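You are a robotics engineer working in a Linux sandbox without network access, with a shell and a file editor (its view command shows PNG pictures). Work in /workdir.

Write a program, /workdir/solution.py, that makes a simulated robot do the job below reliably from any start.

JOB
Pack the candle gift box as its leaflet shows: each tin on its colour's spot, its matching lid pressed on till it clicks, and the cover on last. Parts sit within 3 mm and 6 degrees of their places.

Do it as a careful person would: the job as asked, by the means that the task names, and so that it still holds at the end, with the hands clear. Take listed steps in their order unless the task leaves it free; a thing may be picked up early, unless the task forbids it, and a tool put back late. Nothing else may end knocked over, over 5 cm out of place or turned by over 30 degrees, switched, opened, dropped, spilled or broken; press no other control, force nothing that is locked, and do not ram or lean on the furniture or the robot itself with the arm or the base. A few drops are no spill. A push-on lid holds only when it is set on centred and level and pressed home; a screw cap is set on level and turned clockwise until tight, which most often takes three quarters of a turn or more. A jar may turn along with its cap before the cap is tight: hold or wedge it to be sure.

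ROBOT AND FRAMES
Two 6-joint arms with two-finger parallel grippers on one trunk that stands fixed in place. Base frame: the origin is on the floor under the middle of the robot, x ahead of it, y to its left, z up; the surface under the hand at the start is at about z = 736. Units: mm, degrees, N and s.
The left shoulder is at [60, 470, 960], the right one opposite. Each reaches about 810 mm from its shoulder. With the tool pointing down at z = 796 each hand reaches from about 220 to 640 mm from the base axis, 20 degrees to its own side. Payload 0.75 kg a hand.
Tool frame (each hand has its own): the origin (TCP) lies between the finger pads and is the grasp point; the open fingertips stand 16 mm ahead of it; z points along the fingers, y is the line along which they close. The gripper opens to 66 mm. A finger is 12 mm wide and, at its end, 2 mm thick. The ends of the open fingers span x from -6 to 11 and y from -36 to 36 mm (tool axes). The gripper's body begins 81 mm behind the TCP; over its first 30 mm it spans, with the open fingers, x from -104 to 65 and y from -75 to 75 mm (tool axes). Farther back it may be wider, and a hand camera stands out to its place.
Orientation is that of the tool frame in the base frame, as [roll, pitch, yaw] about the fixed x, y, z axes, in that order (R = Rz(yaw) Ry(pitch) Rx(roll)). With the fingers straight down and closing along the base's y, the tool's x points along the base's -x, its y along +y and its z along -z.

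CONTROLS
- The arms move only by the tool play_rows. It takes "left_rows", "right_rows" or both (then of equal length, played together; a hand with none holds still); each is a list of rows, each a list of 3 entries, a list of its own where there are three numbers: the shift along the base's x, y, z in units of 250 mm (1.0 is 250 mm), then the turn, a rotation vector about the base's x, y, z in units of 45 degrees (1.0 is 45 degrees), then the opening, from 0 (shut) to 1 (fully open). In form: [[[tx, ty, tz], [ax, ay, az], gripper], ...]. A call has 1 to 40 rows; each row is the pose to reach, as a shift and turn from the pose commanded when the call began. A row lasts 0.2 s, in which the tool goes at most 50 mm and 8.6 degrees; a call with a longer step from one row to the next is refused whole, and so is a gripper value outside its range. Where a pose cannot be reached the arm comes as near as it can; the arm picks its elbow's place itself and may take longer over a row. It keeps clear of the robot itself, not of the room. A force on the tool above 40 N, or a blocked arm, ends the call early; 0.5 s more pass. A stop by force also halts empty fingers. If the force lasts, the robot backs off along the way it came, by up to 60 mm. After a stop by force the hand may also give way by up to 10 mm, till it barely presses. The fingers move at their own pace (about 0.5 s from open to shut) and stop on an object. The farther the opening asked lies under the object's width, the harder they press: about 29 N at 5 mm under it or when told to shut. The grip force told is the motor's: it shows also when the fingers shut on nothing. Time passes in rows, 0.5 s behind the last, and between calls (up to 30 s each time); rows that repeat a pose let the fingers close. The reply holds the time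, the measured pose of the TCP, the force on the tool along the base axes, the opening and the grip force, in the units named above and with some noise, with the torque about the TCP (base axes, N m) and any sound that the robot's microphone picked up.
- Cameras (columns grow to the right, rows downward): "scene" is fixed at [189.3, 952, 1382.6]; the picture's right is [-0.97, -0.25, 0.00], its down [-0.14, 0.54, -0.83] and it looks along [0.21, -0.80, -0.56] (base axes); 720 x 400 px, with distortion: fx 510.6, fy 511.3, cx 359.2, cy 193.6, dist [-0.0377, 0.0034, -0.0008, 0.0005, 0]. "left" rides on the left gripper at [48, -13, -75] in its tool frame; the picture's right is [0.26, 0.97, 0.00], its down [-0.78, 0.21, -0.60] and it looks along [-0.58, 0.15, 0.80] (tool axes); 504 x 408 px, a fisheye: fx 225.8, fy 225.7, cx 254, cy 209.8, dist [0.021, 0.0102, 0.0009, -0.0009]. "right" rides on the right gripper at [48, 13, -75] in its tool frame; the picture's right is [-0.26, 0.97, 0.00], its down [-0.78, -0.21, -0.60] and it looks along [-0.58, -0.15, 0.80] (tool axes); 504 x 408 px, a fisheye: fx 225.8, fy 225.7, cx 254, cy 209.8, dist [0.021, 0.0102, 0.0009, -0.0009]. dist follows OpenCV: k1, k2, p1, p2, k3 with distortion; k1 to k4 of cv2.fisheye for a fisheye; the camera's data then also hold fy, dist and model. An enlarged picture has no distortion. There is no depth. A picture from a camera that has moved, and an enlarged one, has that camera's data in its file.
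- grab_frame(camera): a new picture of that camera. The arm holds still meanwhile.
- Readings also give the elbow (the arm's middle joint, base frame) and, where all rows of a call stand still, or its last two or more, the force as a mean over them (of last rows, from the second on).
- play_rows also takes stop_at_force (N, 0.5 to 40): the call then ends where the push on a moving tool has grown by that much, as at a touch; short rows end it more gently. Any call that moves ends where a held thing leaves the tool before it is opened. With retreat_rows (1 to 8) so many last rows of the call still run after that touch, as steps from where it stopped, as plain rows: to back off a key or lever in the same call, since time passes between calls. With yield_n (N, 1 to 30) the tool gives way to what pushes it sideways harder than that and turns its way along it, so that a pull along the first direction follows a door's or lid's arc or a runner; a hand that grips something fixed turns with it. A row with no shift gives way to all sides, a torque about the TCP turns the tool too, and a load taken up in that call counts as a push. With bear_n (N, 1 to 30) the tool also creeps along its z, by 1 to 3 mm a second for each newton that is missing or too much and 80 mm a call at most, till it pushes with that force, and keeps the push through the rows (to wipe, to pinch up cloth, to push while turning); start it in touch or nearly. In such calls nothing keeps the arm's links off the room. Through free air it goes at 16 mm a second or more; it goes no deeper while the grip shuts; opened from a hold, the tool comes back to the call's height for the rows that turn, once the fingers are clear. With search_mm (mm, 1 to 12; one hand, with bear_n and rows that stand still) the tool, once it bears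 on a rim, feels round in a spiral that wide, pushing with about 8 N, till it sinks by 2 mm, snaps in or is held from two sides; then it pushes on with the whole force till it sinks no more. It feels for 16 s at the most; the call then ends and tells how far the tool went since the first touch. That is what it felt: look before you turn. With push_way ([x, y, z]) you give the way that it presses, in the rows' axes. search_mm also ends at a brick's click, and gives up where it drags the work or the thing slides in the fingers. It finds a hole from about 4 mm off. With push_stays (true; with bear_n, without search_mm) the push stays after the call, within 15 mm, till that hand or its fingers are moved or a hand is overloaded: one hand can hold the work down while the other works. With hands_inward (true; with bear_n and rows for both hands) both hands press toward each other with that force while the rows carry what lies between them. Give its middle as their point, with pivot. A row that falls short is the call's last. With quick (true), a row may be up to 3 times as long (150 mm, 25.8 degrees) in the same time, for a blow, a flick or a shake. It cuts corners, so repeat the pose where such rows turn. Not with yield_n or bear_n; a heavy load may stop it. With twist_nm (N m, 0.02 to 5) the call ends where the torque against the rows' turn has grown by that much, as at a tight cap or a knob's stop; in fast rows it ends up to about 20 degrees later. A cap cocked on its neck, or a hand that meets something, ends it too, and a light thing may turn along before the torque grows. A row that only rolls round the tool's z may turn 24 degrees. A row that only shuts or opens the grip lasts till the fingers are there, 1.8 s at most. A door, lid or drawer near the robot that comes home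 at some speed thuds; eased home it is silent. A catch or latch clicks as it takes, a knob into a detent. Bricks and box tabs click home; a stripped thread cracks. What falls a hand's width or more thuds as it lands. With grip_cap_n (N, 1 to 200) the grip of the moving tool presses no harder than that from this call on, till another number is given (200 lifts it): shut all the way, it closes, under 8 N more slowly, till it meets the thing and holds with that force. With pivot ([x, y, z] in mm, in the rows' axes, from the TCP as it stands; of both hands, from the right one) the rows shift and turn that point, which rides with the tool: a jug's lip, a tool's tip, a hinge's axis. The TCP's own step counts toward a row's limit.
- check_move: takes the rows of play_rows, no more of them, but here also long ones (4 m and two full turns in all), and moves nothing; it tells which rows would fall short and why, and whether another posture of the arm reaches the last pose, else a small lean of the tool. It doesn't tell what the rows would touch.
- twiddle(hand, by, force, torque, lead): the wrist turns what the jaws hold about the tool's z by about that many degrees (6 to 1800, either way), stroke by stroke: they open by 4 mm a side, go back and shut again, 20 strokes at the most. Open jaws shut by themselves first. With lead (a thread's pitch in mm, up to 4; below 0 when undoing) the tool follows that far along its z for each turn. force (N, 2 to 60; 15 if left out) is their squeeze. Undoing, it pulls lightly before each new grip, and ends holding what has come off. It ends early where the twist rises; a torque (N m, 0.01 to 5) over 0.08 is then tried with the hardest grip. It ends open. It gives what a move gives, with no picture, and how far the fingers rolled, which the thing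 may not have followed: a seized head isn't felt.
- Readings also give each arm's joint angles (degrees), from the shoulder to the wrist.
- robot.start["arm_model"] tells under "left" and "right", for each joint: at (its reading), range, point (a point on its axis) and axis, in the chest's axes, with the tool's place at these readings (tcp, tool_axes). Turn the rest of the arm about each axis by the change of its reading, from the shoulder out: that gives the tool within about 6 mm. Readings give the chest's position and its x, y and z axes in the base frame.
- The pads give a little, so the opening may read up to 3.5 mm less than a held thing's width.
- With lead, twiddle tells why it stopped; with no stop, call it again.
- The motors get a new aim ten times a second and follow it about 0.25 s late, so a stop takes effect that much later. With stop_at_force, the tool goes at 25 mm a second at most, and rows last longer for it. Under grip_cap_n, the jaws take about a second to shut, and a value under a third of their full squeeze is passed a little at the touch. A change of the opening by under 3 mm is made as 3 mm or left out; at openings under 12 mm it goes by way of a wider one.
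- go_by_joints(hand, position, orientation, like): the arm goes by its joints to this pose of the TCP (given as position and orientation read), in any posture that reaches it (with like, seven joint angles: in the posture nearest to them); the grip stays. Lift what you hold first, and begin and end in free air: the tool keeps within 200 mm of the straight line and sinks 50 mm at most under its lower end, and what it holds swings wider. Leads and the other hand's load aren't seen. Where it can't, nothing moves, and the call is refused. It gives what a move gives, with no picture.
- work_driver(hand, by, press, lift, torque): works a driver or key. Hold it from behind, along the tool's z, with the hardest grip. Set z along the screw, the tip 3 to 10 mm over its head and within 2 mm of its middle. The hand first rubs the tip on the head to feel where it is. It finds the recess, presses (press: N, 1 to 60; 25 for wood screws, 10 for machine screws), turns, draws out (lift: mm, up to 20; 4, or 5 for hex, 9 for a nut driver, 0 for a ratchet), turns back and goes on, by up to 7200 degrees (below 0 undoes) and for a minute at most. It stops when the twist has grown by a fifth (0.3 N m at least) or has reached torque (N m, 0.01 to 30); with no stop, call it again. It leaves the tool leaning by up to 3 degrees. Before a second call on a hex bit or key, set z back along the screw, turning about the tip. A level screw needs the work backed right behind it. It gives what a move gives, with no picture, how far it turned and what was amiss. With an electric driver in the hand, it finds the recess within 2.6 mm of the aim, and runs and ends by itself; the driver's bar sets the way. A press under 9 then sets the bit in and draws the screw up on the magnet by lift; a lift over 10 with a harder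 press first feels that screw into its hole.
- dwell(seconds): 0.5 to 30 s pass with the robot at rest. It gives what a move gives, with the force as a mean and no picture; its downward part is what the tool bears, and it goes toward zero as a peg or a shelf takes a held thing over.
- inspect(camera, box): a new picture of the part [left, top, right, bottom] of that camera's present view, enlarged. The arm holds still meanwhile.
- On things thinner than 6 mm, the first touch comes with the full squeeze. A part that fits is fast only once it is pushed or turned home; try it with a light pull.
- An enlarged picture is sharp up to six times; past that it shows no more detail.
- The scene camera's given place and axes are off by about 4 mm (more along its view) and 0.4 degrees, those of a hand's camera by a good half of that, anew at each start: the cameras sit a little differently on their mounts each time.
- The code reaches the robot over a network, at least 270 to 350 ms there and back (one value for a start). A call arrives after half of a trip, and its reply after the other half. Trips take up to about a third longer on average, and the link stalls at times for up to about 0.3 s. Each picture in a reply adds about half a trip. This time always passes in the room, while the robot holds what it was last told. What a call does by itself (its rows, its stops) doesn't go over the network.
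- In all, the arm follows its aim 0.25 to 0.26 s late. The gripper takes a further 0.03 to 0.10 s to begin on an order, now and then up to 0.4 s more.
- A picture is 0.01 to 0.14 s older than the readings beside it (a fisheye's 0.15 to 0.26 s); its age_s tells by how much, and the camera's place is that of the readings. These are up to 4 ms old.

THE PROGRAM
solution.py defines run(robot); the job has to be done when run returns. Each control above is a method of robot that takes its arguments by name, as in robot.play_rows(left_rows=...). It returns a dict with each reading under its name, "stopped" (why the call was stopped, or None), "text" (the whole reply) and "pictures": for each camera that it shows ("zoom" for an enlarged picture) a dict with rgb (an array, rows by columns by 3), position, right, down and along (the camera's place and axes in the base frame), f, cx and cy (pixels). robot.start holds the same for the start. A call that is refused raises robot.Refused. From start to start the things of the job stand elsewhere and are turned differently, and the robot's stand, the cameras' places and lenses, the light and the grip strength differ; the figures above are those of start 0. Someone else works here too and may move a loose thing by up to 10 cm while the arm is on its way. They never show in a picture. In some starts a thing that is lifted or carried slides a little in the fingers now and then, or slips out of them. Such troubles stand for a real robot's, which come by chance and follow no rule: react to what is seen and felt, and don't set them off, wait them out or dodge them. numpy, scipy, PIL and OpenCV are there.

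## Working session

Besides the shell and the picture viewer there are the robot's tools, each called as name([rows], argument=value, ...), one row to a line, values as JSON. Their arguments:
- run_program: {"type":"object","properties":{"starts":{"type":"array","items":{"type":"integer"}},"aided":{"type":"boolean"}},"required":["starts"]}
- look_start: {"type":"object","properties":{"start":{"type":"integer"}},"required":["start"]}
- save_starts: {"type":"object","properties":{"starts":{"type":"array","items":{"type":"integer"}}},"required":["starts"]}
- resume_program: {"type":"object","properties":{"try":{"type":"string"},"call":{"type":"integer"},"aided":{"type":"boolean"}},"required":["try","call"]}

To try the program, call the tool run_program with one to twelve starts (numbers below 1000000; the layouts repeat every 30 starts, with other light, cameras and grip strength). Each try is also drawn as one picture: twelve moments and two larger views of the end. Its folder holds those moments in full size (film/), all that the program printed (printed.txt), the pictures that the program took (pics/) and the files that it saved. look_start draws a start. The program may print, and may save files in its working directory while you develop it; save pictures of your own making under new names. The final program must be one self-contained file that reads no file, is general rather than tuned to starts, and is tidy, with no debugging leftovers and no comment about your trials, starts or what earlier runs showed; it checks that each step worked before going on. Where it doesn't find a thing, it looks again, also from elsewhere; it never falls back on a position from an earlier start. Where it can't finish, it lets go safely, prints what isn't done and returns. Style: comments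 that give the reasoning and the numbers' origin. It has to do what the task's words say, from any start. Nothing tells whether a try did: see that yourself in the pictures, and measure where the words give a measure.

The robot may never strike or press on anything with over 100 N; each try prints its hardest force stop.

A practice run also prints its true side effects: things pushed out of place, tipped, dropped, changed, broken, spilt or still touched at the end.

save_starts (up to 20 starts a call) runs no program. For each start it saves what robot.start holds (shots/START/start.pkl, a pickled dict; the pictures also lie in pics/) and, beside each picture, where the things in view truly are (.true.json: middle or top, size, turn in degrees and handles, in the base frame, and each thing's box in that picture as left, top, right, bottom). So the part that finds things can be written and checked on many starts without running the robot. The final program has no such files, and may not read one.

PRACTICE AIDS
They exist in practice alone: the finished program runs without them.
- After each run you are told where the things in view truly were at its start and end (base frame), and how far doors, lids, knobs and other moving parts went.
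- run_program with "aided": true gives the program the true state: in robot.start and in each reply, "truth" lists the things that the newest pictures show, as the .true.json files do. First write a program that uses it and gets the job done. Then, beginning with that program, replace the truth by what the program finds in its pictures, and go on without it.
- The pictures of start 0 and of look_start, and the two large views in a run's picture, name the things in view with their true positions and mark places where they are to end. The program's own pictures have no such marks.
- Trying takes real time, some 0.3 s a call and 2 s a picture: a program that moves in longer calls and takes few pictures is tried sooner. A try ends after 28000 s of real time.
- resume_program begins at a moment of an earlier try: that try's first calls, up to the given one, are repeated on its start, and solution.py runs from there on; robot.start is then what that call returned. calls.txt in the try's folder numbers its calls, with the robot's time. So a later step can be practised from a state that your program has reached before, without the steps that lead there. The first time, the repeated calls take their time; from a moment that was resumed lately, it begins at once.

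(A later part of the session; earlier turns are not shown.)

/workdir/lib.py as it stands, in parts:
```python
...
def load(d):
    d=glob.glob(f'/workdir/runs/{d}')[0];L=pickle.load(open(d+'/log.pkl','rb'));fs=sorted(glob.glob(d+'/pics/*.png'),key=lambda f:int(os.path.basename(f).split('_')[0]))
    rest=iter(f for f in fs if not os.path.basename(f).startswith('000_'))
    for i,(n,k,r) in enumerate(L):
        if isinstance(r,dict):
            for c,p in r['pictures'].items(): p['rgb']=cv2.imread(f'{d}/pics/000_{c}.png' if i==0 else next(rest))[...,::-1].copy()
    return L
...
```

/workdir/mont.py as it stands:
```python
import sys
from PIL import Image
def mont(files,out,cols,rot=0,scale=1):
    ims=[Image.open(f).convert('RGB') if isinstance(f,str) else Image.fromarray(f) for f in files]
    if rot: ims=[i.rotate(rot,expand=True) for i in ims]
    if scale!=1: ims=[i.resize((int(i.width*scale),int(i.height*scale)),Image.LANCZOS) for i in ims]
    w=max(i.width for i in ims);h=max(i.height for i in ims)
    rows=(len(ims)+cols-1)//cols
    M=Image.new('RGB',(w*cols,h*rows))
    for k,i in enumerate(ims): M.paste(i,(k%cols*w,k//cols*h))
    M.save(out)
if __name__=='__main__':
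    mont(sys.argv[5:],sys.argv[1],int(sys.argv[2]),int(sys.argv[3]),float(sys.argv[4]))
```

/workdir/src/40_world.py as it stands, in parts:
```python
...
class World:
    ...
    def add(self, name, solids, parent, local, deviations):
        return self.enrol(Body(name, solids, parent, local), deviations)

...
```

```bash
cd /workdir && cat src/40_world.py src/50_arm.py
```

```text
# ---------------------------------------------------------------- the estimate

def spread(x, y, z, rx, ry, rz):
    """Standard deviations of a pose, in mm and degrees."""
    return np.r_[x, y, z, radians([rx, ry, rz])]


class Body:
    """A rigid thing whose pose, in its parent's frame, is being estimated."""

    def __init__(self, name, solids, parent, local):
        self.name, self.parent, self.local = name, parent, local
        self.known = True
        self.worth = 40             # edge points
        self.play = np.zeros(6)     # how it may shift on its parent, unnoticed
        self.astray = False         # not where it was last seen, and not yet found again
        self.upset = False          # moved by chance, so that it may lie any way
        self.shape(solids)

    def shape(self, solids):
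        self.solids = solids
        if solids:
            self.corners = np.vstack([s.corners for s in solids])
            self.low, self.high = self.corners.min(0), self.corners.max(0)
            self.middle = (self.low + self.high) / 2
            self.bounds = block(*zip(self.low, self.high), "blind")

    @property
    def pose(self):
        return self.local if self.parent is None else self.parent.pose @ self.local

    def lineage(self):
        return [self] + (self.parent.lineage() if self.parent else [])

    def sensitivity(self, points, pulls):
        """How far points move along pulls (both in base axes) for each unknown."""
        T = self.pose
        return np.c_[pulls @ T[:3, :3], np.cross(points - T[:3, 3], pulls) @ T[:3, :3]]

    def correct(self, change):
        self.local = self.local @ pose(change[:3], rot(change[3:]))


PROFILE_STEP = 0.8                                  # px
PROFILE = (np.arange(10) - 4.5) * PROFILE_STEP      # across an edge
WINDOW = np.exp(-0.5 * (PROFILE / 2.4) ** 2)
WINDOW /= WINDOW.sum()
BLUR = np.exp(-0.5 * ((PROFILE[:, None] - PROFILE) / 0.85) ** 2)
BLUR /= BLUR.sum(1, keepdims=True)
# Brightness and two colour differences. Colour weighs more: shadows keep it.
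FEATURES = np.array([[1 / 3, 1 / 3, 1 / 3], [1.1, -1.1, 0], [0.55, 0.55, -1.1]], np.float32).T
# What the model of an arm leaves unexplained in any one picture, from trial fits.
SLOP = spread(0.35, 0.35, 0.35, 0.07, 0.07, 0.07)


def share_found(found, pulls):
    """The share of a body's edge points that were found.

    A long thing that has moved lengthwise still has its long edges in place, so the
    share may be little more than that of the edges across its worst direction.
    """
    ways, few = unit(pulls[:, :2]), 3 * np.eye(2)
    worst = eigvalsh(ways[found].T @ ways[found] + found.mean() * few, ways.T @ ways + few)[0]
    return min(found.mean(), 1.35 * worst)


class World:
    """One Kalman filter over the arms' errors and the poses of all things."""

    def __init__(self):
        self.cov = np.zeros((0, 0))
        self.nodes = []
        self.shifted = 0.0      # the sum of all corrections
        self.slop = SLOP
        self.table = self.add("table", [], None, flat(0, 0, TABLE_Z), spread(0, 0, 9, 0, 0, 0))

    def enrol(self, node, deviations):
        n = len(self.cov)
        self.cov = np.pad(self.cov, (0, len(deviations)))
        node.index = np.arange(n, len(self.cov))
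        self.loosen(node, deviations)
        self.nodes.append(node)
        return node

    def add(self, name, solids, parent, local, deviations):
        return self.enrol(Body(name, solids, parent, local), deviations)

    def loosen(self, node, deviations):
        self.cov[node.index, node.index] += np.square(deviations)

    def put(self, body, parent, deviations, local=None):
        """Start a body's estimate afresh, under a new parent."""
        body.local = inv(parent.pose) @ body.pose if local is None else local
        body.parent, body.known, body.astray, body.play = parent, True, False, deviations
        self.cov[body.index, :] = self.cov[:, body.index] = 0
        self.loosen(body, deviations)

    def snapshot(self):
        return self.cov.copy(), self.shifted, [dict(vars(node)) for node in self.nodes]

    def restore(self, snapshot):
        cov, self.shifted, states = snapshot
        self.cov = cov.copy()
        for node, fields in zip(self.nodes, states):
            vars(node).update(fields)

    def bodies(self):
        return [n for n in self.nodes if n.solids and all(each.known for each in n.lineage())]

    def cast(self, eye, rays, bodies=None):
        """Distance and paint of what each ray meets first."""
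        depth = (self.table.local[2, 3] - eye[2]) / np.minimum(rays[:, 2], -1e-3)
        paint = np.tile(np.array(PAINT["table"], float), (len(rays), 1))
        for body in self.bodies() if bodies is None else bodies:
            T = body.pose
            origin, ways = apply(inv(T), eye), rays @ T[:3, :3]
            near = np.flatnonzero(body.bounds.hit(origin, ways)[0] < depth)
            if not len(near):
                continue
            ways = ways[near]
            for solid in body.solids:
                t, normal = solid.hit(origin, ways)
                first = t < depth[near]
                met = near[first]
                depth[met], paint[met] = t[first], solid.paint
                # Upright faces are about 0.65 times as bright as level ones.
                paint[met, :3] *= (0.65 + 0.35 * np.maximum(normal[first] @ T[2, :3], 0))[:, None]
        return depth, paint

    def foretell(self, picture, camera):
        """The edge points that should show, each with the colours across it."""
        eye, to_camera = camera[:3, 3], inv(camera)
        bodies = self.bodies()
        points, ways, owner = [], [], []
        for i, body in enumerate(bodies):
            T = body.pose
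            origin = apply(inv(T), eye)
            for solid in body.solids:
                p, w = solid.edges(origin)
                points.append(apply(T, p))
                ways.append(w @ T[:3, :3].T)
                owner.append(np.full(len(p), i))
        points, ways, owner = np.vstack(points), np.vstack(ways), np.concatenate(owner)
        pixels = picture.project(apply(to_camera, points))
        keep = np.flatnonzero(picture.shows(pixels))
        distance = norm(points[keep] - eye, axis=1)
        keep = keep[self.cast(eye, unit(points[keep] - eye))[0] > distance - 0.4]
        along = picture.project(apply(to_camera, points[keep] + 0.1 * ways[keep])) - pixels[keep]
        across = unit(along)[:, ::-1] * (1, -1)
        # One point for each 4 px square and direction is all that a picture can tell apart.
        sector = np.arctan2(across[:, 1], across[:, 0]) % np.pi // (np.pi / 3)
        cell = np.c_[pixels[keep] // 4, sector] @ (1, 1000, 1000000)
        order = np.random.default_rng(0).permutation(len(keep))
        once = order[np.unique(cell[order], return_index=True)[1]]
        keep, across = keep[once], across[once]
        line = pixels[keep, None] + across[:, None] * PROFILE[:, None]
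        paint = self.cast(eye, picture.rays(line).reshape(-1, 3) @ camera[:3, :3].T)[1]
        paint = paint.reshape(len(keep), len(PROFILE), 4)
        trust = paint[..., 3].min(1)
        gain = np.c_[trust, np.ones((len(keep), 2))][:, None]
        look = paint[..., :3] @ FEATURES
        look /= (look[..., 0] @ WINDOW + 15)[:, None, None]
        half = len(PROFILE) // 2
        good = (trust > 0) & (norm(((look[:, half] - look[:, half - 1]) * gain[:, 0]), axis=1) > 0.2)
        keep = keep[good]
        return dict(number=keep, points=points[keep], pixels=pixels[keep], across=across[good],
                    look=BLUR @ look[good], gain=gain[good],
                    owners={b: owner[keep] == i for i, b in enumerate(bodies)
                            if (owner[keep] == i).any()})

    @staticmethod
    def match(picture, edges, reach):
        """For each edge point, its four best matches within reach: offsets (px), scores."""
        steps, width = int(reach / PROFILE_STEP) + 1, len(PROFILE)
        places = (np.arange(2 * steps + width) - steps - (width - 1) / 2) * PROFILE_STEP
        across = edges["across"][:, None]
        line = edges["pixels"][:, None] + across * places[:, None]
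        along = across[..., ::-1] * (1, -1)
        seen = sum(picture.colours(line + along * s) for s in (-1, 0, 1)) / 3 @ FEATURES
        band = np.zeros((2 * steps + 1, len(places)), np.float32)
        for i in range(len(band)):
            band[i, i:i + width] = WINDOW
        mean = band @ seen
        level = mean[..., 0] + 15
        power = (np.maximum(band @ seen ** 2 - mean ** 2, 0) * edges["gain"] ** 2).sum(2) / level ** 2
        tint = WINDOW @ edges["look"]
        shape = (edges["look"] - tint[:, None]) * edges["gain"]
        size = np.sqrt((shape ** 2).sum(2) @ WINDOW)[:, None]
        kernel = (shape * edges["gain"] * WINDOW[:, None]).astype(np.float32)
        product = sum(seen[:, i:i + len(band)] @ kernel[:, i, :, None] for i in range(width))[..., 0]
        likeness = np.maximum(product, 0) / level / size / np.sqrt(power + (0.22 * size) ** 2)
        off_colour = norm(mean[..., 1:] / level[..., None] - tint[:, None, 1:], axis=2)
        allowed = 0.16 + 0.3 * norm(tint[:, 1:], axis=1, keepdims=True)
        score = likeness ** 4 * np.exp(-0.5 * (off_colour / allowed) ** 2)
        score *= picture.shows(line[:, width // 2:width // 2 + len(band)])
        # The edge lies where the plain correlation peaks; a parabola gives the fraction.
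        a, b, c = product[:, :-2], product[:, 1:-1], product[:, 2:]
        score = score[:, 1:-1] * ((b > a) & (b >= c))
        offset = np.arange(1 - steps, steps) + np.clip(
            0.5 * (c - a) / np.maximum(2 * b - a - c, 1e-9), -0.5, 0.5)
        best = np.argsort(-score, 1)[:, :4]
        return (np.take_along_axis(offset, best, 1) * PROFILE_STEP,
                np.take_along_axis(score, best, 1))

    def jacobian(self, picture, lens, edges):
        """Pixels that each edge point moves across its edge, for each unknown."""
        camera, points = lens.pose, edges["points"]
        local = apply(inv(camera), points)
        pulls = np.stack([((picture.project(local + 0.01 * e) - edges["pixels"])
                           * edges["across"]).sum(1) / 0.01 for e in np.eye(3)], 1)
        pulls = edges["pulls"] = pulls @ camera[:3, :3].T
        J = np.zeros((len(points), len(self.cov)))
        for body, own in edges["owners"].items():
            for node in body.lineage():
                J[np.ix_(own, node.index)] += node.sensitivity(points[own], pulls[own])
        for node in lens.lineage():
            J[:, node.index] -= node.sensitivity(points, pulls)
        return J

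    def shift(self, change):
        self.shifted = self.shifted + change
        for node in self.nodes:
            node.correct(change[node.index])

    def linearise(self, picture, slop, root, widest):
        """A picture's edges, their matches, and how the whitened unknowns move them."""
        arm = picture.arm
        for each, q in picture.postures.items():
            each.q = q
        arm.tool.local = twisted(np.eye(4), slop * self.slop)
        edges = self.foretell(picture, arm.lens.pose)
        J = self.jacobian(picture, arm.lens, edges)
        edges["J"] = np.c_[J @ root, J[:, arm.tool.index] * self.slop]
        # An edge may miss by 0.8 px, and by the 0.4 mm that the models may be wrong.
        edges["slack"] = 0.8 + 0.4 * picture.focal[0] / norm(edges["points"] - arm.lens.pose[:3, 3], axis=1)
        edges["widths"] = np.clip(1.2 * norm(edges["J"], axis=1), 1.0, widest)
        edges["offsets"], edges["scores"] = self.match(picture, edges, 2 * edges["widths"].max() + 2)
        # Points of one body share their errors, so a body counts for so many at most.
        edges["share"] = np.ones(len(J))
        for body, own in edges["owners"].items():
            edges["share"][own] = min(1.0, body.worth / own.sum())
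        return edges

    def observe(self, pictures, rounds=(14, 4, 2, 2), start=None):
        """Fit the estimate to pictures, matching edges within so many px in each round.

        start is how far the unknowns already are from the mean that goes with the
        covariance. Gives (points foretold, share found) for each body in the last picture.
        """
        values, vectors = np.linalg.eigh(self.cov)
        root = (vectors * np.sqrt(np.maximum(values, 0)))[:, values > 1e-11]
        n = root.shape[1]
        state = np.zeros(n + 6 * len(pictures))
        if start is not None:
            state[:n] = np.linalg.pinv(root) @ start
        for widest in rounds:
            views = [self.linearise(picture, slop, root, widest)
                     for picture, slop in zip(pictures, state[n:].reshape(-1, 6))]
            J = np.c_[np.vstack([v["J"][:, :n] for v in views]), block_diag(*(v["J"][:, n:] for v in views))]
            offsets, scores, widths, share, slack = (np.concatenate([v[key] for v in views])
                                                     for key in ("offsets", "scores", "widths", "share", "slack"))
            step = np.zeros_like(state)
            # Matches are weighed by their nearness, ever more narrowly.
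            while widths.max() > 0.4:
                miss = offsets - (J @ step)[:, None]
                vote = scores * np.exp(-0.5 * (miss / np.maximum(widths, 0.6 * slack)[:, None]) ** 2)
                total = vote.sum(1) + 1e-12
                weight = share * total / (total + 0.25) / np.maximum(0.42 * slack, 0.6 * widths) ** 2
                information = np.eye(len(state)) + J.T @ (J * weight[:, None])
                step = np.linalg.solve(information,
                                       J.T @ (weight * (vote * offsets).sum(1) / total) - state)
                widths = widths * 0.8
            state += step
            self.shift(root @ step[:n])
            if np.abs(J @ step).max() < 2.5:
                break
        pictures[-1].arm.tool.local = twisted(np.eye(4), state[-6:] * self.slop)
        self.cov = root @ inv(information)[:n, :n] @ root.T
        miss = offsets - (J @ step)[:, None]
        found = ((np.abs(miss) < slack[:, None]) & (scores > 0.2)).any(1)[-len(views[-1]["J"]):]
        self.last = (views[-1], offsets[-len(found):], scores[-len(found):], miss[-len(found):], found)  # DEV
        return {b: (int(own.sum()), share_found(found[own], views[-1]["pulls"][own]))
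                for b, own in views[-1]["owners"].items()}
# ---------------------------------------------------------------- the arms

class Trouble(Exception):
    """A step did not go as planned."""


JOINTS = [0, 1, 3, 4, 5, 6]     # the third of the seven readings belongs to no joint
WRIST_LENGTH = 200.0            # wrist to TCP, from the arm model
REACH = (180.0, 598.0)          # shoulder to wrist; the arm is straight at 606 mm
FULL_GAP = 66.0
TOUCH = 7.0                     # N upward; friction alone shows as 3 N
STRAIGHT_DOWN = np.diag([-1.0, 1.0, -1.0])
# A joint stops short of its aim by its friction, and hangs below it by its load
# (for a lever of 500 mm). Both were measured by swinging the joints to and fro.
FRICTION = radians([0.18, 0.68, 0.38, 0.12, 0.10, 0.22])
SAG = radians([0.0, 1.15, 0.7, 3.0, 1.5, 0.0])
# N mm a radian, from how far the joints gave way under a push of 35 N.
STIFFNESS = np.array([240, 240, 240, 60, 70, 60]) * 1000.0
# The cameras' places in the tool frame, as the task gives them.
LENS_PLACE = {"left": (48, -13, -75), "right": (48, 13, -75)}


def tool_axes(yaw, lean):
    """Fingers down, camera facing yaw, the wrist leaning back from there (degrees).

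    The fingers always close along a level line, so upright things stay upright.
    """
    return rot(UP * radians(yaw)) @ rot((0, -radians(lean), 0)) @ STRAIGHT_DOWN


def heading(T):
    """The yaw of tool_axes for a tool pose."""
    return degrees(np.arctan2(-T[0, 1], T[1, 1]))


def wrist_of(T):
    return T[:3, 3] - WRIST_LENGTH * T[:3, 2]


class Arm:
    """One arm. Its joints' zero errors and its camera's seat are part of the estimate."""

    solids, known = (), True

    def __init__(self, robot, world, hand):
        self.robot, self.world, self.hand = robot, world, hand
        start, model = robot.start, robot.start["arm_model"][hand]
        chest = np.array(start["chest position"], float)
        self.zero = radians(model["at"])[JOINTS]
        self.limits = radians(model["range"])[JOINTS]
        self.points = np.array(model["point"])[JOINTS] + chest
        self.axes = unit(np.array(model["axis"])[JOINTS])
        self.home = pose(model["tcp"] + chest, squared_up(np.array(model["tool_axes"]).T))
        self.shoulder = self.points[1]
        self.q = self.zero.copy()
        self.read(start)
        self.mount = inv(self.chain(self.q)[0]) @ Picture(self, start["pictures"][hand]).read

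        self.parent = world.add("stand", [], None, pose(self.shoulder), spread(2, 2, 1, 0.6, 0.6, 0.3))
        self.offsets = np.zeros(6)
        world.enrol(self, radians([1.2, 0.7, 0.7, 3.5, 2.0, 2.0]))
        # However the joints are off, the fingertips are within some 5 mm of their reading.
        J, own = self.chain(self.q)[1][:3], np.ix_(self.index, self.index)
        world.cov[own] = inv(inv(world.cov[own]) + J.T @ J / 5 ** 2)
        self.tool = world.add("palm", [block(*b, "blind") for b in PALM], self, np.eye(4), np.zeros(6))
        self.lens = world.add("lens", [], self.tool, pose(LENS_PLACE[hand], self.mount[:3, :3]),
                              spread(1.8, 1.8, 2.2, 0.3, 0.3, 0.3))
        self.fingers = {s: world.add("finger", finger_solids(s), self.tool, np.eye(4), np.zeros(6))
                        for s in (-1, 1)}
        self.set_fingers()

        # Rows count from the commanded pose, which is not told. At the start it points
        # straight down, and the arm hangs below it by its sag.
        aim = self.chain(self.q + self.sag(self.q))[0]
        self.command = pose(aim[:3, 3], tool_axes(heading(aim), 0))
        self.side = np.zeros(6)         # which way each joint last moved, from -1 to 1
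        self.trim = np.zeros((2, 6))    # learnt extra aim, after moving down and after up
        self.opening = 1.0
        self.held, self.held_gap, self.held_width = None, 0.0, 0.0
        self.clicked = self.stopped = False

    # -- kinematics

    def chain(self, q):
        """The tool's pose, its Jacobian and the joints' axes for these angles."""
        T, points, axes = np.eye(4), [], []
        for axis, point, turn in zip(self.axes, self.points, q - self.zero):
            points.append(apply(T, point))
            axes.append(T[:3, :3] @ axis)
            R = rot(axis * turn)
            T = T @ pose(point - R @ point, R)
        T, axes = T @ self.home, np.array(axes)
        return T, np.c_[np.cross(axes, T[:3, 3] - np.array(points)), axes].T

    def solve(self, T, q):
        """Joint angles near q for a pose of the bare chain, or None."""
        q = q.copy()
        for _ in range(40):
            now, J = self.chain(q)
            error = twist_to(now, T)
            if np.abs(error).max() < 1e-5:
                return q
            step = np.linalg.lstsq(J, error, rcond=None)[0]
            q += step * min(1.0, 0.3 / np.abs(step).max())
        return None

    def stand(self):
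        return self.parent.pose @ pose(-self.shoulder)

    def true_pose(self, q):
        return self.stand() @ self.chain(q + self.offsets)[0]

    @property
    def pose(self):
        return self.true_pose(self.q)

    def sensitivity(self, points, pulls):
        (T, J), S = self.chain(self.q + self.offsets), self.stand()
        pulls, arms = pulls @ S[:3, :3], apply(inv(S), points) - T[:3, 3]
        return np.c_[pulls, np.cross(arms, pulls)] @ J

    def correct(self, change):
        self.offsets = self.offsets + change

    def lineage(self):
        return [self, self.parent]

    def stretch(self, T):
        return norm(wrist_of(T) - self.parent.local[:3, 3])

    def angles_for(self, T, near=None, margin=0.0):
        """The readings at which the tool truly has this pose, or None."""
        near = self.zero if near is None else near
        q = self.solve(inv(self.stand()) @ T, near + self.offsets)
        if q is None:
            return None
        q -= self.offsets
        margin = radians(0.3 + margin)
        return q if ((q > self.limits[:, 0] + margin) & (q < self.limits[:, 1] - margin)).all() else None

    def reaches(self, T, margin=0.0):
        """In reach, and clear of the straight wrist, where it would flip (mm, degrees)."""
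        if not REACH[0] < self.stretch(T) < REACH[1] - margin:
            return False
        q = self.angles_for(T, margin=0.5 + 0.35 * margin)
        return q is not None and q[4] > radians(8 + 0.4 * margin)

    def sag(self, q):
        """The hand's weight acts about 120 mm behind the TCP."""
        T, J = self.chain(q)
        return SAG * (J[2] + np.cross(J[3:].T, -120 * T[:3, 2])[:, 2]) / 500

    # -- moving

    def read(self, reply):
        h = self.hand
        T = pose(reply[h + "_position"],
                 Rotation.from_euler("xyz", reply[h + "_orientation"], degrees=True).as_matrix())
        self.q = radians(reply[h + "_joint angles"])[JOINTS]
        self.refine(T)
        self.gap = reply[h + "_finger_gap"]
        self.force = np.array(reply[h + "_ft_force"], float)

    def refine(self, T):
        """Angles are told to 0.1 degrees, a millimetre at the tool; a pose tells them finer."""
        q = self.solve(T, self.q)
        if q is not None:
            self.q = q

    def set_fingers(self):
        for side, finger in self.fingers.items():
            finger.local = pose((0, side * self.gap / 2, 0))

    def aim(self, q):
        """The pose to command so that the joints come to rest at q."""
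        up = (1 + self.side) / 2
        extra = self.sag(q) + FRICTION * self.side + (1 - up) * self.trim[0] + up * self.trim[1]
        return self.chain(q + extra)[0]

    def send(self, aims, **options):
        """Play commanded poses, split up as the limits of rows and calls demand."""
        steps, last = [], self.command
        for aim in aims:
            twist = twist_to(last, aim)
            n = int(max(norm(twist[:3]) / 48, degrees(norm(twist[3:])) / 8.4)) + 1
            steps += [twisted(last, twist * (i + 1) / n) for i in range(n)]
            last = aim
        for first in range(0, len(steps), 40):
            part = steps[first:first + 40]
            twists = [twist_to(self.command, T) for T in part]
            rows = [[(t[:3] / 250).tolist(), (degrees(t[3:]) / 45).tolist(), float(self.opening)]
                    for t in twists]
            try:
                reply = self.robot.play_rows(**{self.hand + "_rows": rows}, **options)
            except self.robot.Refused as refusal:
                raise Trouble(f"a move was refused: {refusal}") from None
            self.read(reply)
            self.set_fingers()
            self.command = part[-1]
            self.clicked |= any(sound in str(reply.get("heard")) for sound in ("snap", "click"))
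            if reply["stopped"]:
                # The robot now takes the measured pose for the commanded one.
                self.command, self.stopped = self.chain(self.q)[0], True
                raise Trouble(reply["stopped"].split(";")[0])
            if self.held and not self.holds():
                raise Trouble(f"the {self.held.name} has slipped out")
        return reply

    def holds(self):
        """Fingers that lose a thing close further."""
        return self.gap > max(0.4 * self.held_gap, self.held_gap - 6)

    def back_off(self, height):
        """Rise from a stop into free air, and tell from the joints what is commanded."""
        q = self.q
        self.send([raised(self.command, height * u) for u in (0.25, 0.5, 0.75, 1, 1, 1)])
        self.side = np.clip((self.q - q) / radians(0.3), -1, 1)
        self.command, self.stopped = self.aim(self.q), False

    def follow(self, path, rest=2, learn=0.5):
        """Go through joint angles, aiming past each joint's friction; learn from the miss."""
        aims, last = [], self.q
        for q in path:
            before = self.side
            self.side = np.clip(before + (q - last) / radians(0.08), -1, 1)
            if not aims and np.abs((self.side - before) * FRICTION).max() > radians(0.3):
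                aims.append(self.aim(last))     # take up the slack, so that all start together
            aims.append(self.aim(q))
            last = q
        start = self.q
        self.send(aims + aims[-1:] * rest)
        moved = (np.abs(self.side) == 1) & (np.ptp([start, *path], axis=0) > radians(0.25))
        miss = np.clip(last - self.q, -radians(1), radians(1)) * moved
        # A joint that never stirred lacked aim toward its goal, whichever way it was led last.
        side = np.where(np.abs(self.q - start) < radians(0.04), np.sign(miss), self.side)
        same = np.array([side < 0, side > 0])
        self.trim = np.clip(self.trim + learn * miss * np.where(same, 1, 0.4), -0.08, 0.08)

    def line(self, start, goal, step):
        """Poses from start to goal, easing in and out. The wrist goes straight, so it
        stays in reach; the tool's height changes evenly."""
        turn = heading(goal) - heading(start)
        lean = rotvec(rot(-UP * radians(turn)) @ goal[:3, :3] @ start[:3, :3].T)
        length = max(norm(goal[:3, 3] - start[:3, 3]), 6 * np.hypot(turn, degrees(norm(lean))))
        n = int(1.3 * length / step) + 1
        poses = []
        for u in np.arange(1, n + 1) / n:
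            u -= 0.3 * np.sin(2 * np.pi * u) / (2 * np.pi)
            R = rot(UP * radians(turn) * u) @ rot(lean * u) @ start[:3, :3]
            place = (1 - u) * wrist_of(start) + u * wrist_of(goal) + WRIST_LENGTH * R[:, 2]
            place[2] = (1 - u) * start[2, 3] + u * goal[2, 3]
            poses.append(pose(place, R))
        return poses

    def go(self, *goals, step=40.0, rest=2, learn=0.5):
        """Move the tool through true poses, step mm a row at most."""
        path, q, start = [], self.q, self.pose
        for goal in goals:
            for T in self.line(start, goal, step):
                q = self.angles_for(T, q)
                if q is None:
                    raise Trouble(f"the {self.hand} arm cannot reach {T[:3, 3].round()}")
                path.append(q)
            start = goal
        self.follow(path, rest, learn)

    def settle(self, goal, within, tries=3):
        """Come to rest on a pose in free air, every joint ready to go on downward.

        An approach from the same side repeats within a millimetre, so each one is
        trimmed by the miss of the one before. After so many tries less and less is asked.
        """
        q, above = self.angles_for(goal, self.q), self.angles_for(raised(goal, 5), self.q)
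        if q is None or above is None:
            raise Trouble(f"the {self.hand} arm cannot reach {goal[:3, 3].round()}")
        down = q - above
        side = np.where(np.abs(down) > radians(0.04), np.sign(down), np.where(self.side < 0, -1, 1))
        for attempt in range(tries + 10):
            error, allowed = twist_to(self.pose, goal), within * 1.2 ** max(0, attempt - tries)
            note('  settle', attempt, tw(error))  # DEV
            if norm(error[:2]) < allowed and abs(error[2]) < 1.5 * allowed and norm(error[3:]) < allowed / 80:
                return
            if self.force[2] > TOUCH and error[2] < -2:
                raise Trouble(f"something is in the {self.hand} hand's way")
            past = np.clip(side * (self.q - q), 0, radians(0.7))
            back = side * (np.maximum(np.abs(down), radians(0.25)) + past)
            self.follow([q - back, q - back, q - back / 2, q], learn=max(0.3, 1 / (attempt + 1.5)))

    def edge(self, goal, within, tries=6):
        """Creep the last millimetres to a pose where there is no room to take a run-up."""
        for _ in range(tries):
            self.go(goal, learn=0.4)
            error = twist_to(self.pose, goal)
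            note('  edge', tw(error), self.force)  # DEV
            if norm(error[:2]) < within and error[2] > -2 * within:
                return

    def grip(self, gap, **options):
        """Set the fingers' gap (mm) with the arm at rest."""
        self.opening = float(np.clip(gap / FULL_GAP, 0, 1))
        return self.send([self.command] * 3, **options)

    def push(self, point, more):
        """Add a force at a point of the hand that is in touch, without slipping sideways."""
        torque = self.sensitivity(point[None], np.asarray(more, float)[None])[0]
        q = self.solve(self.command, self.q)
        aims = [self.chain(q + torque / STIFFNESS * u)[0] for u in (0.33, 0.67, 1, 1, 1)]
        return self.send(aims)
```

```bash
cd /workdir && cat src/60_sight.py; cat exp_fall.py; cat devtail.py; cat build.py; cat n.sh
```

```text
# ---------------------------------------------------------------- finding things

MAP_STEP = 3.0                               # mm a cell of the search maps
MAP_LOW, MAP_HIGH = (120, -620), (920, 720)  # all that either arm can reach


def paint_maps(rgb, shade):
    hue, saturation, value = cv2.split(cv2.cvtColor(np.float32(rgb / 255), cv2.COLOR_RGB2HSV))
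    return {name: ((hue - h0) % 360 <= h1 - h0) & (saturation >= s0) & (saturation <= s1)
            & (value >= shade * v0) & (value <= v1 + 0.01) for name, (h0, h1, s0, s1, v0, v1) in HUES.items()}


def sample(image, pixels):
    return cv2.remap(image, np.float32(pixels), None, cv2.INTER_LINEAR)


class Search:
    """Looks for things that stand anywhere on the table in one picture, by their paints."""

    def __init__(self, world, picture, shade=1.0):
        self.world, self.picture, self.camera = world, picture, picture.camera
        self.layers, self.maps = {}, {}
        rows, columns = picture.rgb.shape[:2]
        pixels = np.stack(np.meshgrid(np.arange(1, columns, 3), np.arange(1, rows, 3)), -1)
        depth, paint = self.draw(pixels)
        self.depth, paint = (cv2.resize(np.float32(a), (columns, rows), interpolation=cv2.INTER_NEAREST)
                             for a in (depth * picture.shows(pixels), paint))
        # Paint that a known thing accounts for counts neither for nor against.
        foretold = paint_maps(paint[..., :3] * (paint != PAINT["table"]).any(-1, keepdims=True), shade)
        self.votes = {}
        for name, there in paint_maps(cv2.GaussianBlur(picture.rgb, (0, 0), 0.8), shade).items():
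            new = 1 - cv2.dilate(np.uint8(foretold[name]), np.ones((5, 5)))
            self.votes[name] = np.float32(np.where(there, new, -1.0))
        self.cells = np.stack(np.meshgrid(*(np.arange(a, b, MAP_STEP) for a, b in zip(MAP_LOW, MAP_HIGH)),
                                          indexing="ij"), -1)

    def draw(self, pixels, bodies=None):
        rays = self.picture.rays(pixels).reshape(-1, 3) @ self.camera[:3, :3].T
        depth, paint = self.world.cast(self.camera[:3, 3], rays, bodies)
        return depth.reshape(pixels.shape[:2]), paint.reshape(*pixels.shape[:2], 4)

    def pixels(self, points):
        """Where points show; off the picture if a known thing hides them."""
        local = apply(inv(self.camera), points)
        pixels = self.picture.project(local)
        pixels[sample(self.depth, pixels) < norm(local, axis=-1) - 8] = -9
        return pixels

    def map(self, paint, z):
        """Seen from above at a height: 1 where the paint is, -1 where not, 0 if hidden."""
        if z not in self.layers:
            points = np.dstack([self.cells, np.full(self.cells.shape[:2], self.world.table.local[2, 3] + z)])
            self.layers[z] = self.pixels(points)
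            # Under 21 degrees the view is too flat to place a thing by.
            self.layers[z][unit(points - self.camera[:3, 3])[..., 2] > -0.36] = -9
        if (paint, z) not in self.maps:
            self.maps[paint, z] = np.pad(sample(self.votes[paint], self.layers[z]), 70)
        return self.maps[paint, z]

    def candidates(self, body, yaws, count):
        """The best places on the table for a body."""
        groups, (nx, ny) = probes(body), self.cells.shape[:2]
        scores = np.zeros((len(yaws), nx, ny), np.float32)
        for score, yaw in zip(scores, yaws):
            for paint, sign, points in groups:
                steps = (apply(flat(0, 0, 0, yaw), points)[:, :2] / MAP_STEP).round().astype(int) + 70
                votes = sum(self.map(paint, z)[i:i + nx, j:j + ny] for (i, j), z in zip(steps, points[:, 2]))
                score += votes * (sign / len(points) / len(groups))
            score[:] = cv2.GaussianBlur(score, (0, 0), 0.8)
        found = []
        while len(found) < count and scores.max() > 0.5:
            k, i, j = np.unravel_index(scores.argmax(), scores.shape)
            found.append(flat(*self.cells[i, j], 0, yaws[k]))
            scores[:, norm(self.cells - self.cells[i, j], axis=2) < 40] = 0
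        return found

    def likeness(self, body, local):
        """How well a drawing of a round thing at about this pose fits the picture."""
        ghost = Body(body.name, body.solids, self.world.table, local)
        middle = apply(inv(self.camera) @ ghost.pose, ghost.middle)
        half = int(42 * self.picture.focal[0] / norm(middle)) + 4
        span = np.arange(-half, half + 1)
        pixels = self.picture.project(middle) + np.stack(np.meshgrid(span, span), -1)
        paint = self.draw(pixels[4:-4, 4:-4], [ghost])[1]
        drawn = cv2.GaussianBlur(np.float32(paint[..., :3] @ FEATURES), (0, 0), 1.0)
        return cv2.matchTemplate(self.picture.colours(pixels) @ FEATURES, drawn, cv2.TM_CCOEFF_NORMED).max()

    def find(self, body, twins):
        """A pose for the body, or None. A tin and the lid of its colour are twins."""
        if not body.colour:
            # The leaflet faces the robot; of the others only the box has a front and a back.
            reach = {"box": 180, "leaflet": 24}.get(body.kind, 90)
            return next(iter(self.candidates(body, np.arange(-reach, reach, 4.0) - 90, 1)), None)
        best, eye = (0.6, None), self.camera[:3, 3] - self.world.table.local[:3, 3]
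        for local in self.candidates(body, [0.0], 3):
            # The twin's top, on the same line of sight, must explain the picture less well.
            ray = local[:3, 3] + UP * body.high[2] - eye
            rivals = [self.likeness(twin, flat(*(eye + ray * (twin.high[2] - eye[2]) / ray[2])[:2]))
                      for twin in twins]
            fit = self.likeness(body, local)
            if fit > max([best[0]] + rivals):
                best = (fit, local)
        return best[1]


def painted_points(body, random):
    """Points spread evenly over the telling paints of a body: (paint, points, normals)."""
    found = {}
    for way in unit(random.normal(size=(80, 3))):
        eye = body.middle + 1e4 * way
        disc = unit(np.cross(way, random.normal(size=(150, 3)))) * np.sqrt(random.random((150, 1)))
        rays = unit(body.middle + disc * norm(body.high - body.middle) - eye)
        hits = [solid.hit(eye, rays) for solid in body.solids]
        nearest = np.min([t for t, _ in hits], 0)
        for solid, (t, normal) in zip(body.solids, hits):
            met = (t == nearest) & np.isfinite(t)
            if solid.name in HUES:
                found.setdefault(solid.name, []).append(np.c_[eye + rays[met] * t[met, None], normal[met]])
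    every = sum(len(rows) for parts in found.values() for rows in parts) // 300 + 1
    return [(name, *np.hsplit(np.vstack(parts)[::every], 2)) for name, parts in found.items()]


def find_fallen(world, body, pictures):
    """The poses, any way up, that best lay a body's paints on what several pictures show.

    Random poses are bred: the best are kept and varied by less and less. Gives pairs of
    score and pose; the score is 1 if all of the paint is seen in all of the pictures.
    """
    random = np.random.default_rng(0)
    searches, patches = [Search(world, p, shade=0.55) for p in pictures], painted_points(body, random)
    table = world.table.local[2, 3]

    def rate(places, turns, blur):
        score, area = np.zeros((2, len(places)))
        for search, (name, points, normals) in itertools.product(searches, patches):
            points = (points - body.middle) @ turns.transpose(0, 2, 1) + places[:, None]
            sight = search.camera[:3, 3] - points
            facing = np.maximum((normals @ turns.transpose(0, 2, 1) * sight).sum(2), 0) / norm(sight, axis=2) ** 3
            # Print and shadow hide some paint, so missing paint counts only half.
            votes = cv2.GaussianBlur(np.maximum(search.votes[name], -0.5), (0, 0), blur)
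            score += (facing * sample(votes, search.pixels(points))).sum(1)
            area += facing.sum(1)
        return score, area

    seeds = []
    for search in searches:
        pixels = np.argwhere(np.max([search.votes[name] for name, _, _ in patches], 0) > 0)[:, ::-1]
        rays = search.picture.rays(random.permutation(pixels)[:1500]) @ search.camera[:3, :3].T
        rays = rays[rays[:, 2] < -0.36]
        drop = table + random.uniform(0, 70, len(rays)) - search.camera[2, 3]
        seeds.append(search.camera[:3, 3] + rays * (drop / rays[:, 2])[:, None])
    places = np.vstack(seeds)
    if len(places) < 60:
        return []
    # The first poses rest on a face. Half of them stay flat on the table, the others are
    # free to lie on other things.
    places = places[random.integers(len(places), size=4000)]
    grounded = random.random(len(places)) < 0.5
    turns = Rotation.from_euler("xz", np.c_[random.integers(0, 4, len(places)) * np.pi / 2,
                                            random.uniform(0, 7, len(places))])
    directions = unit(np.vstack([np.eye(3), -np.eye(3), list(itertools.product(both(1), repeat=3))]))
    for scale in np.geomspace(1, 0.04, 22):
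        matrices = turns.as_matrix()
        lowest = table - (matrices[:, 2] @ (body.corners - body.middle).T).min(1)
        places[:, 2] = np.where(grounded, lowest, np.maximum(places[:, 2], lowest))
        score, area = rate(places, matrices, 0.7 + 3 * scale)
        # Poses that point different ways are bred apart, so that none dies out early.
        order = np.argsort(-score)
        breeds = (2 * (matrices[:, :, 2] @ directions.T).argmax(1) + grounded)[order]
        best = [order[breeds == breed][:4] for breed in np.unique(breeds)]
        result = [(score[i] / (area[i] + 1e-12), pose(places[i], matrices[i]) @ pose(-body.middle))
                  for i, *_ in best]
        kept = np.concatenate(best)
        parents = np.tile(kept, 12)
        noise = random.normal(size=(len(parents), 6)) * scale * np.repeat(np.linspace(0, 1, 12), len(kept))[:, None]
        places, grounded = places[parents] + 16 * noise[:, :3], grounded[parents]
        noise[grounded, 3:5] = 0
        turns = Rotation.from_rotvec(0.4 * noise[:, 3:]) * turns[parents]
    return sorted(result, key=lambda each: -each[0])
STAGED={}
def bring(J,b,move,_bring=Job.bring):
    """practice only: let things go on their way to the box"""
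    rg=STAGED.setdefault('rg',np.random.default_rng(int(J.robot.start['left_position'][0]*10)));pick=STAGED.setdefault('c',COLOURS[rg.integers(6)])
    STAGED.get(b,[]).append((len(LOG),round(tilt_of(b.pose)),DEV['truth'].get(b.name,{}).get('tilt')))
    if b.name not in('matchbox','cover',pick+' tin') or b in STAGED or not move.arm or move.seat.parent is J.scene.table: return _bring(J,b,move)
    STAGED[b]=[];J.take(b,move);arm=move.arm;arm.go(raised(arm.pose,25),step=10);J.make_way(arm,J.scene.box.pose[:3,3])
    goal=raised(J.planner.stance(arm,b,b.local,move.seat.pose,move.grip.width+7,(1,.5,.1))[1],52)
    way=arm.line(raised(arm.pose,35),goal,30);k=int(len(way)*rg.uniform(.25,.8))
    for i in range(50):
        T=way[k] if b.kind=='cover' else raised(way[k],12)@pose(matrix=rot((radians(rg.choice([-1,1])*rg.uniform(25,40)),0,0)))
        if arm.reaches(T,5): break
    J.travel(arm,T);J.unseat(b);arm.held=None;arm.grip(66,grip_cap_n=200);arm.back_off(35);raise Trouble('staged')
Job.bring=bring
def finish(J,f=Job.finish):
    f(J);print({b.name:v for b,v in STAGED.items() if b not in('rg','c')})
Job.finish=finish
import re,pickle,time,traceback
np.set_printoptions(suppress=True,precision=2,linewidth=200,legacy="1.25")
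LOG=[];DEV={'t':0,'truth':{},'n':0,'save':True,'out':[]}
def note(*a):
    DEV['out'].append(f"[{len(LOG)-1} {DEV['t']:.0f}s] "+' '.join(f'{x:.2f}' if isinstance(x,float) else re.sub(r'(\.\d\d)\d+',r'\1',re.sub(r' +',' ',str(x))) for x in a))
    if not DEV['save']: print(DEV['out'][-1])
def tw(t): return np.r_[t[:3],degrees(t[3:])]
def tname(n): return {'teal gift box':'box','teal box cover':'cover','long matchbox':'matchbox'}.get(n) or n.replace('candle ','').replace('tin lid','lid')
class Logged:
    def __init__(s,robot):
        s.r=robot;s.start=robot.start;s.Refused=robot.Refused;LOG.append(('start',{},robot.start));s.see(robot.start)
    def see(s,r):
        DEV['t']=r.get('t',DEV['t'])
        for t in r.get('truth') or []: DEV['truth'][tname(t['name'])]=t
    def __getattr__(s,n):
        def f(**k):
            try: r=getattr(s.r,n)(**k)
            except s.Refused as e:
                LOG.append((n,k,str(e)));note('REFUSED',e);raise
            LOG.append((n,k,r));s.see(r)
            if n not in('grab_frame','inspect','check_move'):
                x=[l for l in r['text'].split('\n') if not l.startswith(('t:','left_','right_','chest','left joints','right joints','stops so far','stopped'))]
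                if x: note('TEXT',x)
            return r
        return f
def overlay(pic,W,sc=2):
    im=cv2.resize(pic.rgb.astype(np.uint8),None,fx=sc,fy=sc,interpolation=cv2.INTER_CUBIC)
    if hasattr(W,'last'):
        e,off,s,miss,found=W.last
        for p,f in zip(e['pixels']+e['across']*(off-miss)[:,:1],found): cv2.circle(im,tuple(((p+.5)*sc-.5).round().astype(int)),1,(0,255,0) if f else(255,0,0),-1)
    return im
_digest=Scene.digest
def digest(S,pic,search=True):
    arm=pic.arm;t0=time.time();L=arm.tool.pose;_digest(S,pic,search);tr=DEV['truth'];DEV['S']=S
    im=overlay(pic,S.world);DEV.setdefault('ov',{})[len(LOG)-1]=cv2.imencode('.jpg',im[...,::-1])[1]
    er={b.name:apply(b.pose,b.middle*(0,0,1))[:2]-tr[b.name]['centre'][:2] for b in S.things if b.known and b.name in tr and S.seen(b)}
    x=''
    if er and 'box' in tr:
        E=np.array(list(er.values()));x=f"err {np.median(E,0).round(1)} spread {norm(E-np.median(E,0),axis=1).max():.1f} dz {S.table.local[2,3]-tr['box']['foot_top_z'][0]:.1f}"
    note('  look',arm.hand,f'{time.time()-t0:.1f}s jump',tw(twist_to(L,arm.tool.pose)).round(1),x,'missed',[(b.name,S.report[b][0],round(S.report[b][1],2).item()) for b in S.things if S.missed(b)],*(['unknown',u] if (u:=[b.name for b in S.things if not b.known]) else []))
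    return pic
Scene.digest=digest
def verdict():
    """worst true offsets of the parts in the box frame, each from the last picture that showed it with the box"""
    rel={}
    for n,k,r in LOG:
        tr=isinstance(r,dict) and r.get('pictures') and r.get('truth') or []
        b=[t for t in tr if t['name']=='teal gift box']
        if not b: continue
        b=b[0];B=flat(*b['centre'][:2],b['foot_top_z'][0],b['yaw'])
        for t in tr:
            n=tname(t['name']);p=apply(inv(B),t['centre']);c=n.split()[0]
            w=(*SPOTS[c],24 if 'tin' in n else 40) if c in SPOTS and n.split()[-1] in('tin','lid') else {'matchbox':(91,0,24),'cover':(0,0,44),'long divider':(-13.5,0,17)}.get(n)
            if n=='short divider' and norm(p[:2])<70: n+=str(int(p[0]>-13));w=(CROSSINGS[p[0]<-13 and 1 or 0],0,17)
            if w: rel[n]=(round(norm(p-w),1),t['tilt'])
    if rel: print('TRUE',len(rel),sorted(rel.items(),key=lambda x:-x[1][0])[:3],'tilt',max(v[1] for v in rel.values()))
    o='\n'.join(DEV['out']);print({k:o.count('] '+k) for k in('BLOCKED','CENTRE','FIND','REFIT','DRAW')})
_run=run
def run(robot):
    try: _run(Logged(robot))
    except Exception: note(traceback.format_exc());print(traceback.format_exc()[-200:])
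    finally:
        try: verdict()
        except Exception: print(traceback.format_exc()[-200:])
        if DEV['save']:
            open('notes.txt','w').write('\n'.join(DEV['out'])+'\n');pickle.dump(DEV.get('ov'),open('ov.pkl','wb'))
            for n,k,r in LOG:
                if isinstance(r,dict):
                    for p in r.get('pictures',{}).values(): p['rgb']=None
            pickle.dump(LOG,open('log.pkl','wb'))
"""python build.py [final | extra dev files...]"""
import sys,glob,re
final=sys.argv[1:]==['final']
t='\n\n\n'.join(open(f).read().strip('\n') for f in sorted(glob.glob('/workdir/src/*.py')))+'\n'
if final: t=''.join(l for l in t.splitlines(True) if '# DEV' not in l)
else: t+=''.join('\n\n'+open(f).read() for f in sys.argv[1:]+['/workdir/devtail.py'])
open('/workdir/solution.py','w').write(t)
# n.sh RUN from to [grep -v pattern]
awk -v a=$2 -v b=$3 '{n=substr($1,2)+0} n>=a&&n<=b' runs/$1/notes.txt | grep -v "${4:-] *look}" | sed 's/ [0-9]*s\]/]/; s/ \+/ /g; s/\[ /[/g; s/ \]/]/g; s/\(\.[0-9]\)[0-9]\([] ]\)/\1\2/g' | cut -c1-${5:-170}
```

```bash
cd /workdir && ls runs | tail -8; grep -n "MOVE\|TROUBLE\|FIND\|FALLEN\|ADOPT\|CENTRE\|PLAN" runs/019_start30/notes.txt | tail -60 | cut -c1-170
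```

```text
018_start48
018_start49
019_start30
019_start33
019_start36
019_start37
019_start41
019_start43
1279:[1192 2604s] FALLEN orange tin 1 0.33 False
1281:[1194 2610s] FALLEN orange tin 1 0.33 False
1282:[1194 2610s] TROUBLE the orange tin is nowhere to be seen
1283:[1194 2610s] FIND orange tin [499.61 137.02 759.25]
1285:[1196 2615s] FALLEN orange tin 1 0.33 False
1288:[1200 2625s] FALLEN orange tin 3 0.33 False
1290:[1202 2634s] FALLEN orange tin 1 0.33 False
1292:[1204 2637s] FALLEN orange tin 1 0.33 False
1294:[1206 2641s] FALLEN orange tin 1 0.33 False
1296:[1208 2644s] FALLEN orange tin 1 0.33 False
1298:[1210 2649s] FALLEN orange tin 1 0.33 False
1300:[1212 2655s] FALLEN orange tin 1 0.33 False
1302:[1214 2659s] FALLEN orange tin 1 0.33 False
1304:[1216 2662s] FALLEN orange tin 1 0.33 False
1306:[1218 2666s] FALLEN orange tin 1 0.33 False
1308:[1220 2674s] FALLEN orange tin 1 0.33 False
1310:[1222 2679s] FALLEN orange tin 1 0.33 False
1312:[1224 2683s] FALLEN orange tin 1 0.33 False
1314:[1226 2691s] FALLEN orange tin 1 0.33 False
1316:[1228 2696s] FALLEN orange tin 1 0.33 False
1318:[1230 2702s] FALLEN orange tin 1 0.33 False
1319:[1230 2702s] TROUBLE the orange tin is nowhere to be seen
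1320:[1230 2702s] FIND orange tin [499.36 137.03 759.27]
1322:[1232 2708s] FALLEN orange tin 1 0.33 False
1325:[1236 2717s] FALLEN orange tin 3 0.33 False
1327:[1238 2726s] FALLEN orange tin 1 0.33 False
1329:[1240 2729s] FALLEN orange tin 1 0.33 False
1331:[1242 2732s] FALLEN orange tin 1 0.33 False
1333:[1244 2736s] FALLEN orange tin 1 0.33 False
1335:[1246 2741s] FALLEN orange tin 1 0.33 False
1337:[1248 2747s] FALLEN orange tin 1 0.33 False
1339:[1250 2750s] FALLEN orange tin 1 0.33 False
1341:[1252 2754s] FALLEN orange tin 1 0.33 False
1343:[1254 2758s] FALLEN orange tin 1 0.33 False
1345:[1256 2766s] FALLEN orange tin 1 0.33 False
1348:[1258 2771s] FALLEN orange tin 1 0.33 False
1351:[1260 2775s] FALLEN orange tin 1 0.33 False
1353:[1262 2784s] FALLEN orange tin 1 0.33 False
1355:[1264 2788s] FALLEN orange tin 1 0.33 False
1357:[1266 2794s] FALLEN orange tin 1 0.33 False
1358:[1266 2794s] TROUBLE the orange tin is nowhere to be seen
1359:[1266 2794s] FIND orange tin [498.78 137.25 759.29]
1361:[1268 2800s] FALLEN orange tin 1 0.33 False
1364:[1272 2810s] FALLEN orange tin 3 0.33 False
1366:[1274 2818s] FALLEN orange tin 1 0.33 False
1368:[1276 2822s] FALLEN orange tin 1 0.33 False
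1370:[1278 2825s] FALLEN orange tin 1 0.33 False
1372:[1280 2829s] FALLEN orange tin 1 0.33 False
1374:[1282 2833s] FALLEN orange tin 1 0.33 False
1376:[1284 2840s] FALLEN orange tin 1 0.33 False
1378:[1286 2843s] FALLEN orange tin 1 0.33 False
1380:[1288 2847s] FALLEN orange tin 1 0.33 False
1382:[1290 2850s] FALLEN orange tin 1 0.33 False
1384:[1292 2859s] FALLEN orange tin 1 0.33 False
1387:[1294 2864s] FALLEN orange tin 1 0.33 False
1390:[1296 2868s] FALLEN orange tin 1 0.33 False
1392:[1298 2877s] FALLEN orange tin 1 0.33 False
1394:[1300 2882s] FALLEN orange tin 1 0.33 False
1396:[1302 2888s] FALLEN orange tin 1 0.33 False
1397:[1302 2888s] TROUBLE the orange tin is nowhere to be seen
```

```bash
cd /workdir && cat ev.py; python ev.py '01[3-8]*' 2>&1 | tail -50
```

```text
"""ev.py RUNGLOB: outside events in the truth: things that moved while not near a hand, and drops"""
import sys,glob,pickle,numpy as np
for d in sorted(glob.glob('/workdir/runs/'+sys.argv[1])):
    L=pickle.load(open(d+'/log.pkl','rb'));last={};out=[]
    for i,(n,k,r) in enumerate(L):
        if not isinstance(r,dict): continue
        if r.get('stopped') and 'left the tool' in r['stopped']: out.append(f'{i}:DROP')
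        H=[np.array(r[h+'_position']) for h in('left','right') if h+'_position' in r] or H
        for t in r.get('truth') or []:
            nm=t['name'];c=np.array(t['centre']);near=min(np.linalg.norm(c-h) for h in H)<60
            if nm=='short divider': continue
            if nm in last:
                c0,n0,i0,y0=last[nm];dd=np.linalg.norm(c-c0)
                if dd>5 and not near and (not n0 or out and out[-1].endswith('DROP') and i-int(out[-1].split(':')[0])<3) and not 'divider' in nm: out.append(f"{i0}-{i}:{nm.replace('candle ','')} {dd:.0f}mm tilt{t['tilt']} turn{(t.get('yaw') or 0)-(y0 or 0):.0f}")
            last[nm]=(c,near,i,t.get('yaw'))
    print(d.split('/')[-1],'; '.join(out[:9]))
013_start0 
013_start17 
013_start3 131-132:green tin 42mm tilt0 turn-3; 784:DROP; 783-784:teal box cover 22mm tilt0 turn0
013_start5 
013_start6 
013_start7 140-141:orange tin 37mm tilt0 turn0
014_start1 39-40:teal box cover 30mm tilt0 turn0; 231:DROP; 230-231:green tin 94mm tilt0 turn26; 230-231:long matchbox 44mm tilt0 turn17; 230-231:green tin lid 17mm tilt0 turn-4
014_start11 
014_start13 262-263:pink tin 53mm tilt0 turn-2
014_start16 
014_start17 
014_start6 
014_start7 112-113:orange tin 86mm tilt0 turn1
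014_start8 113:DROP; 138-139:blue tin 38mm tilt0 turn1; 240:DROP; 239-240:yellow tin 23mm tilt0 turn0; 348:DROP; 347-348:purple tin 95mm tilt0 turn12
015_start1 230-231:green tin 76mm tilt0 turn0
015_start10 
015_start12 26-27:teal box cover 52mm tilt0 turn0
015_start17 
016_start14 
016_start15 
017_start14 
017_start15 
017_start18 167-168:purple tin lid 42mm tilt0 turn1; 415-502:blue tin lid 6mm tilt0 turn3; 513-514:pink tin lid 49mm tilt0 turn-2
017_start19 165:DROP; 200-201:green tin 83mm tilt90 turn-176
018_start32 
018_start34 
018_start35 
018_start39 
018_start44 153:DROP; 152-153:orange tin 22mm tilt0 turn1; 662:DROP; 661-662:long matchbox 81mm tilt35 turn35
018_start45 115-116:orange tin 30mm tilt0 turn4; 205:DROP; 204-205:green tin 23mm tilt0 turn3
018_start48 179-180:green tin 89mm tilt0 turn0
018_start49 
```

```bash
cd /workdir && cat lib.py | head -30; python - <<'E'
import pickle,numpy as np
np.set_printoptions(suppress=True,precision=0)
for run in ('019_start30','019_start33'):
    L=pickle.load(open(f'runs/{run}/log.pkl','rb'));last=None
    for i,(n,k,r) in enumerate(L):
        if not isinstance(r,dict): continue
        for t in r.get('truth') or []:
            if 'tube' in t['name']:
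                key=(t['name'],tuple(np.round(np.array(t['centre'])/4)))
                last=last or set()
                if key not in last: last.add(key);print(run,i,t['name'],t['centre'],t.get('size'),t['foot_top_z'],t['tilt'])
E
```

```text
import os;os.environ['OPENBLAS_NUM_THREADS']='1'
import pickle,time,json,glob,sys
for f in sorted(glob.glob('/workdir/src/*.py')): exec(compile(open(f).read(),f,'exec'))
if 'run' not in globals(): run=None
exec(compile(open('/workdir/devtail.py').read(),'/workdir/devtail.py','exec'));DEV['save']=False
cv2.setNumThreads(1)
from mont import mont
def load(d):
    d=glob.glob(f'/workdir/runs/{d}')[0];L=pickle.load(open(d+'/log.pkl','rb'));fs=sorted(glob.glob(d+'/pics/*.png'),key=lambda f:int(os.path.basename(f).split('_')[0]))
    rest=iter(f for f in fs if not os.path.basename(f).startswith('000_'))
    for i,(n,k,r) in enumerate(L):
        if isinstance(r,dict):
            for c,p in r['pictures'].items(): p['rgb']=cv2.imread(f'{d}/pics/000_{c}.png' if i==0 else next(rest))[...,::-1].copy()
    return L
class Replay:
    class Refused(Exception): pass
    def __init__(s,L): s.L=L;s.start=L[0][2];s.i=0
    def __getattr__(s,n):
        def f(**k):
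            s.i+=1;assert s.L[s.i][0]==n,(s.i,n);return s.L[s.i][2]
        return f
```

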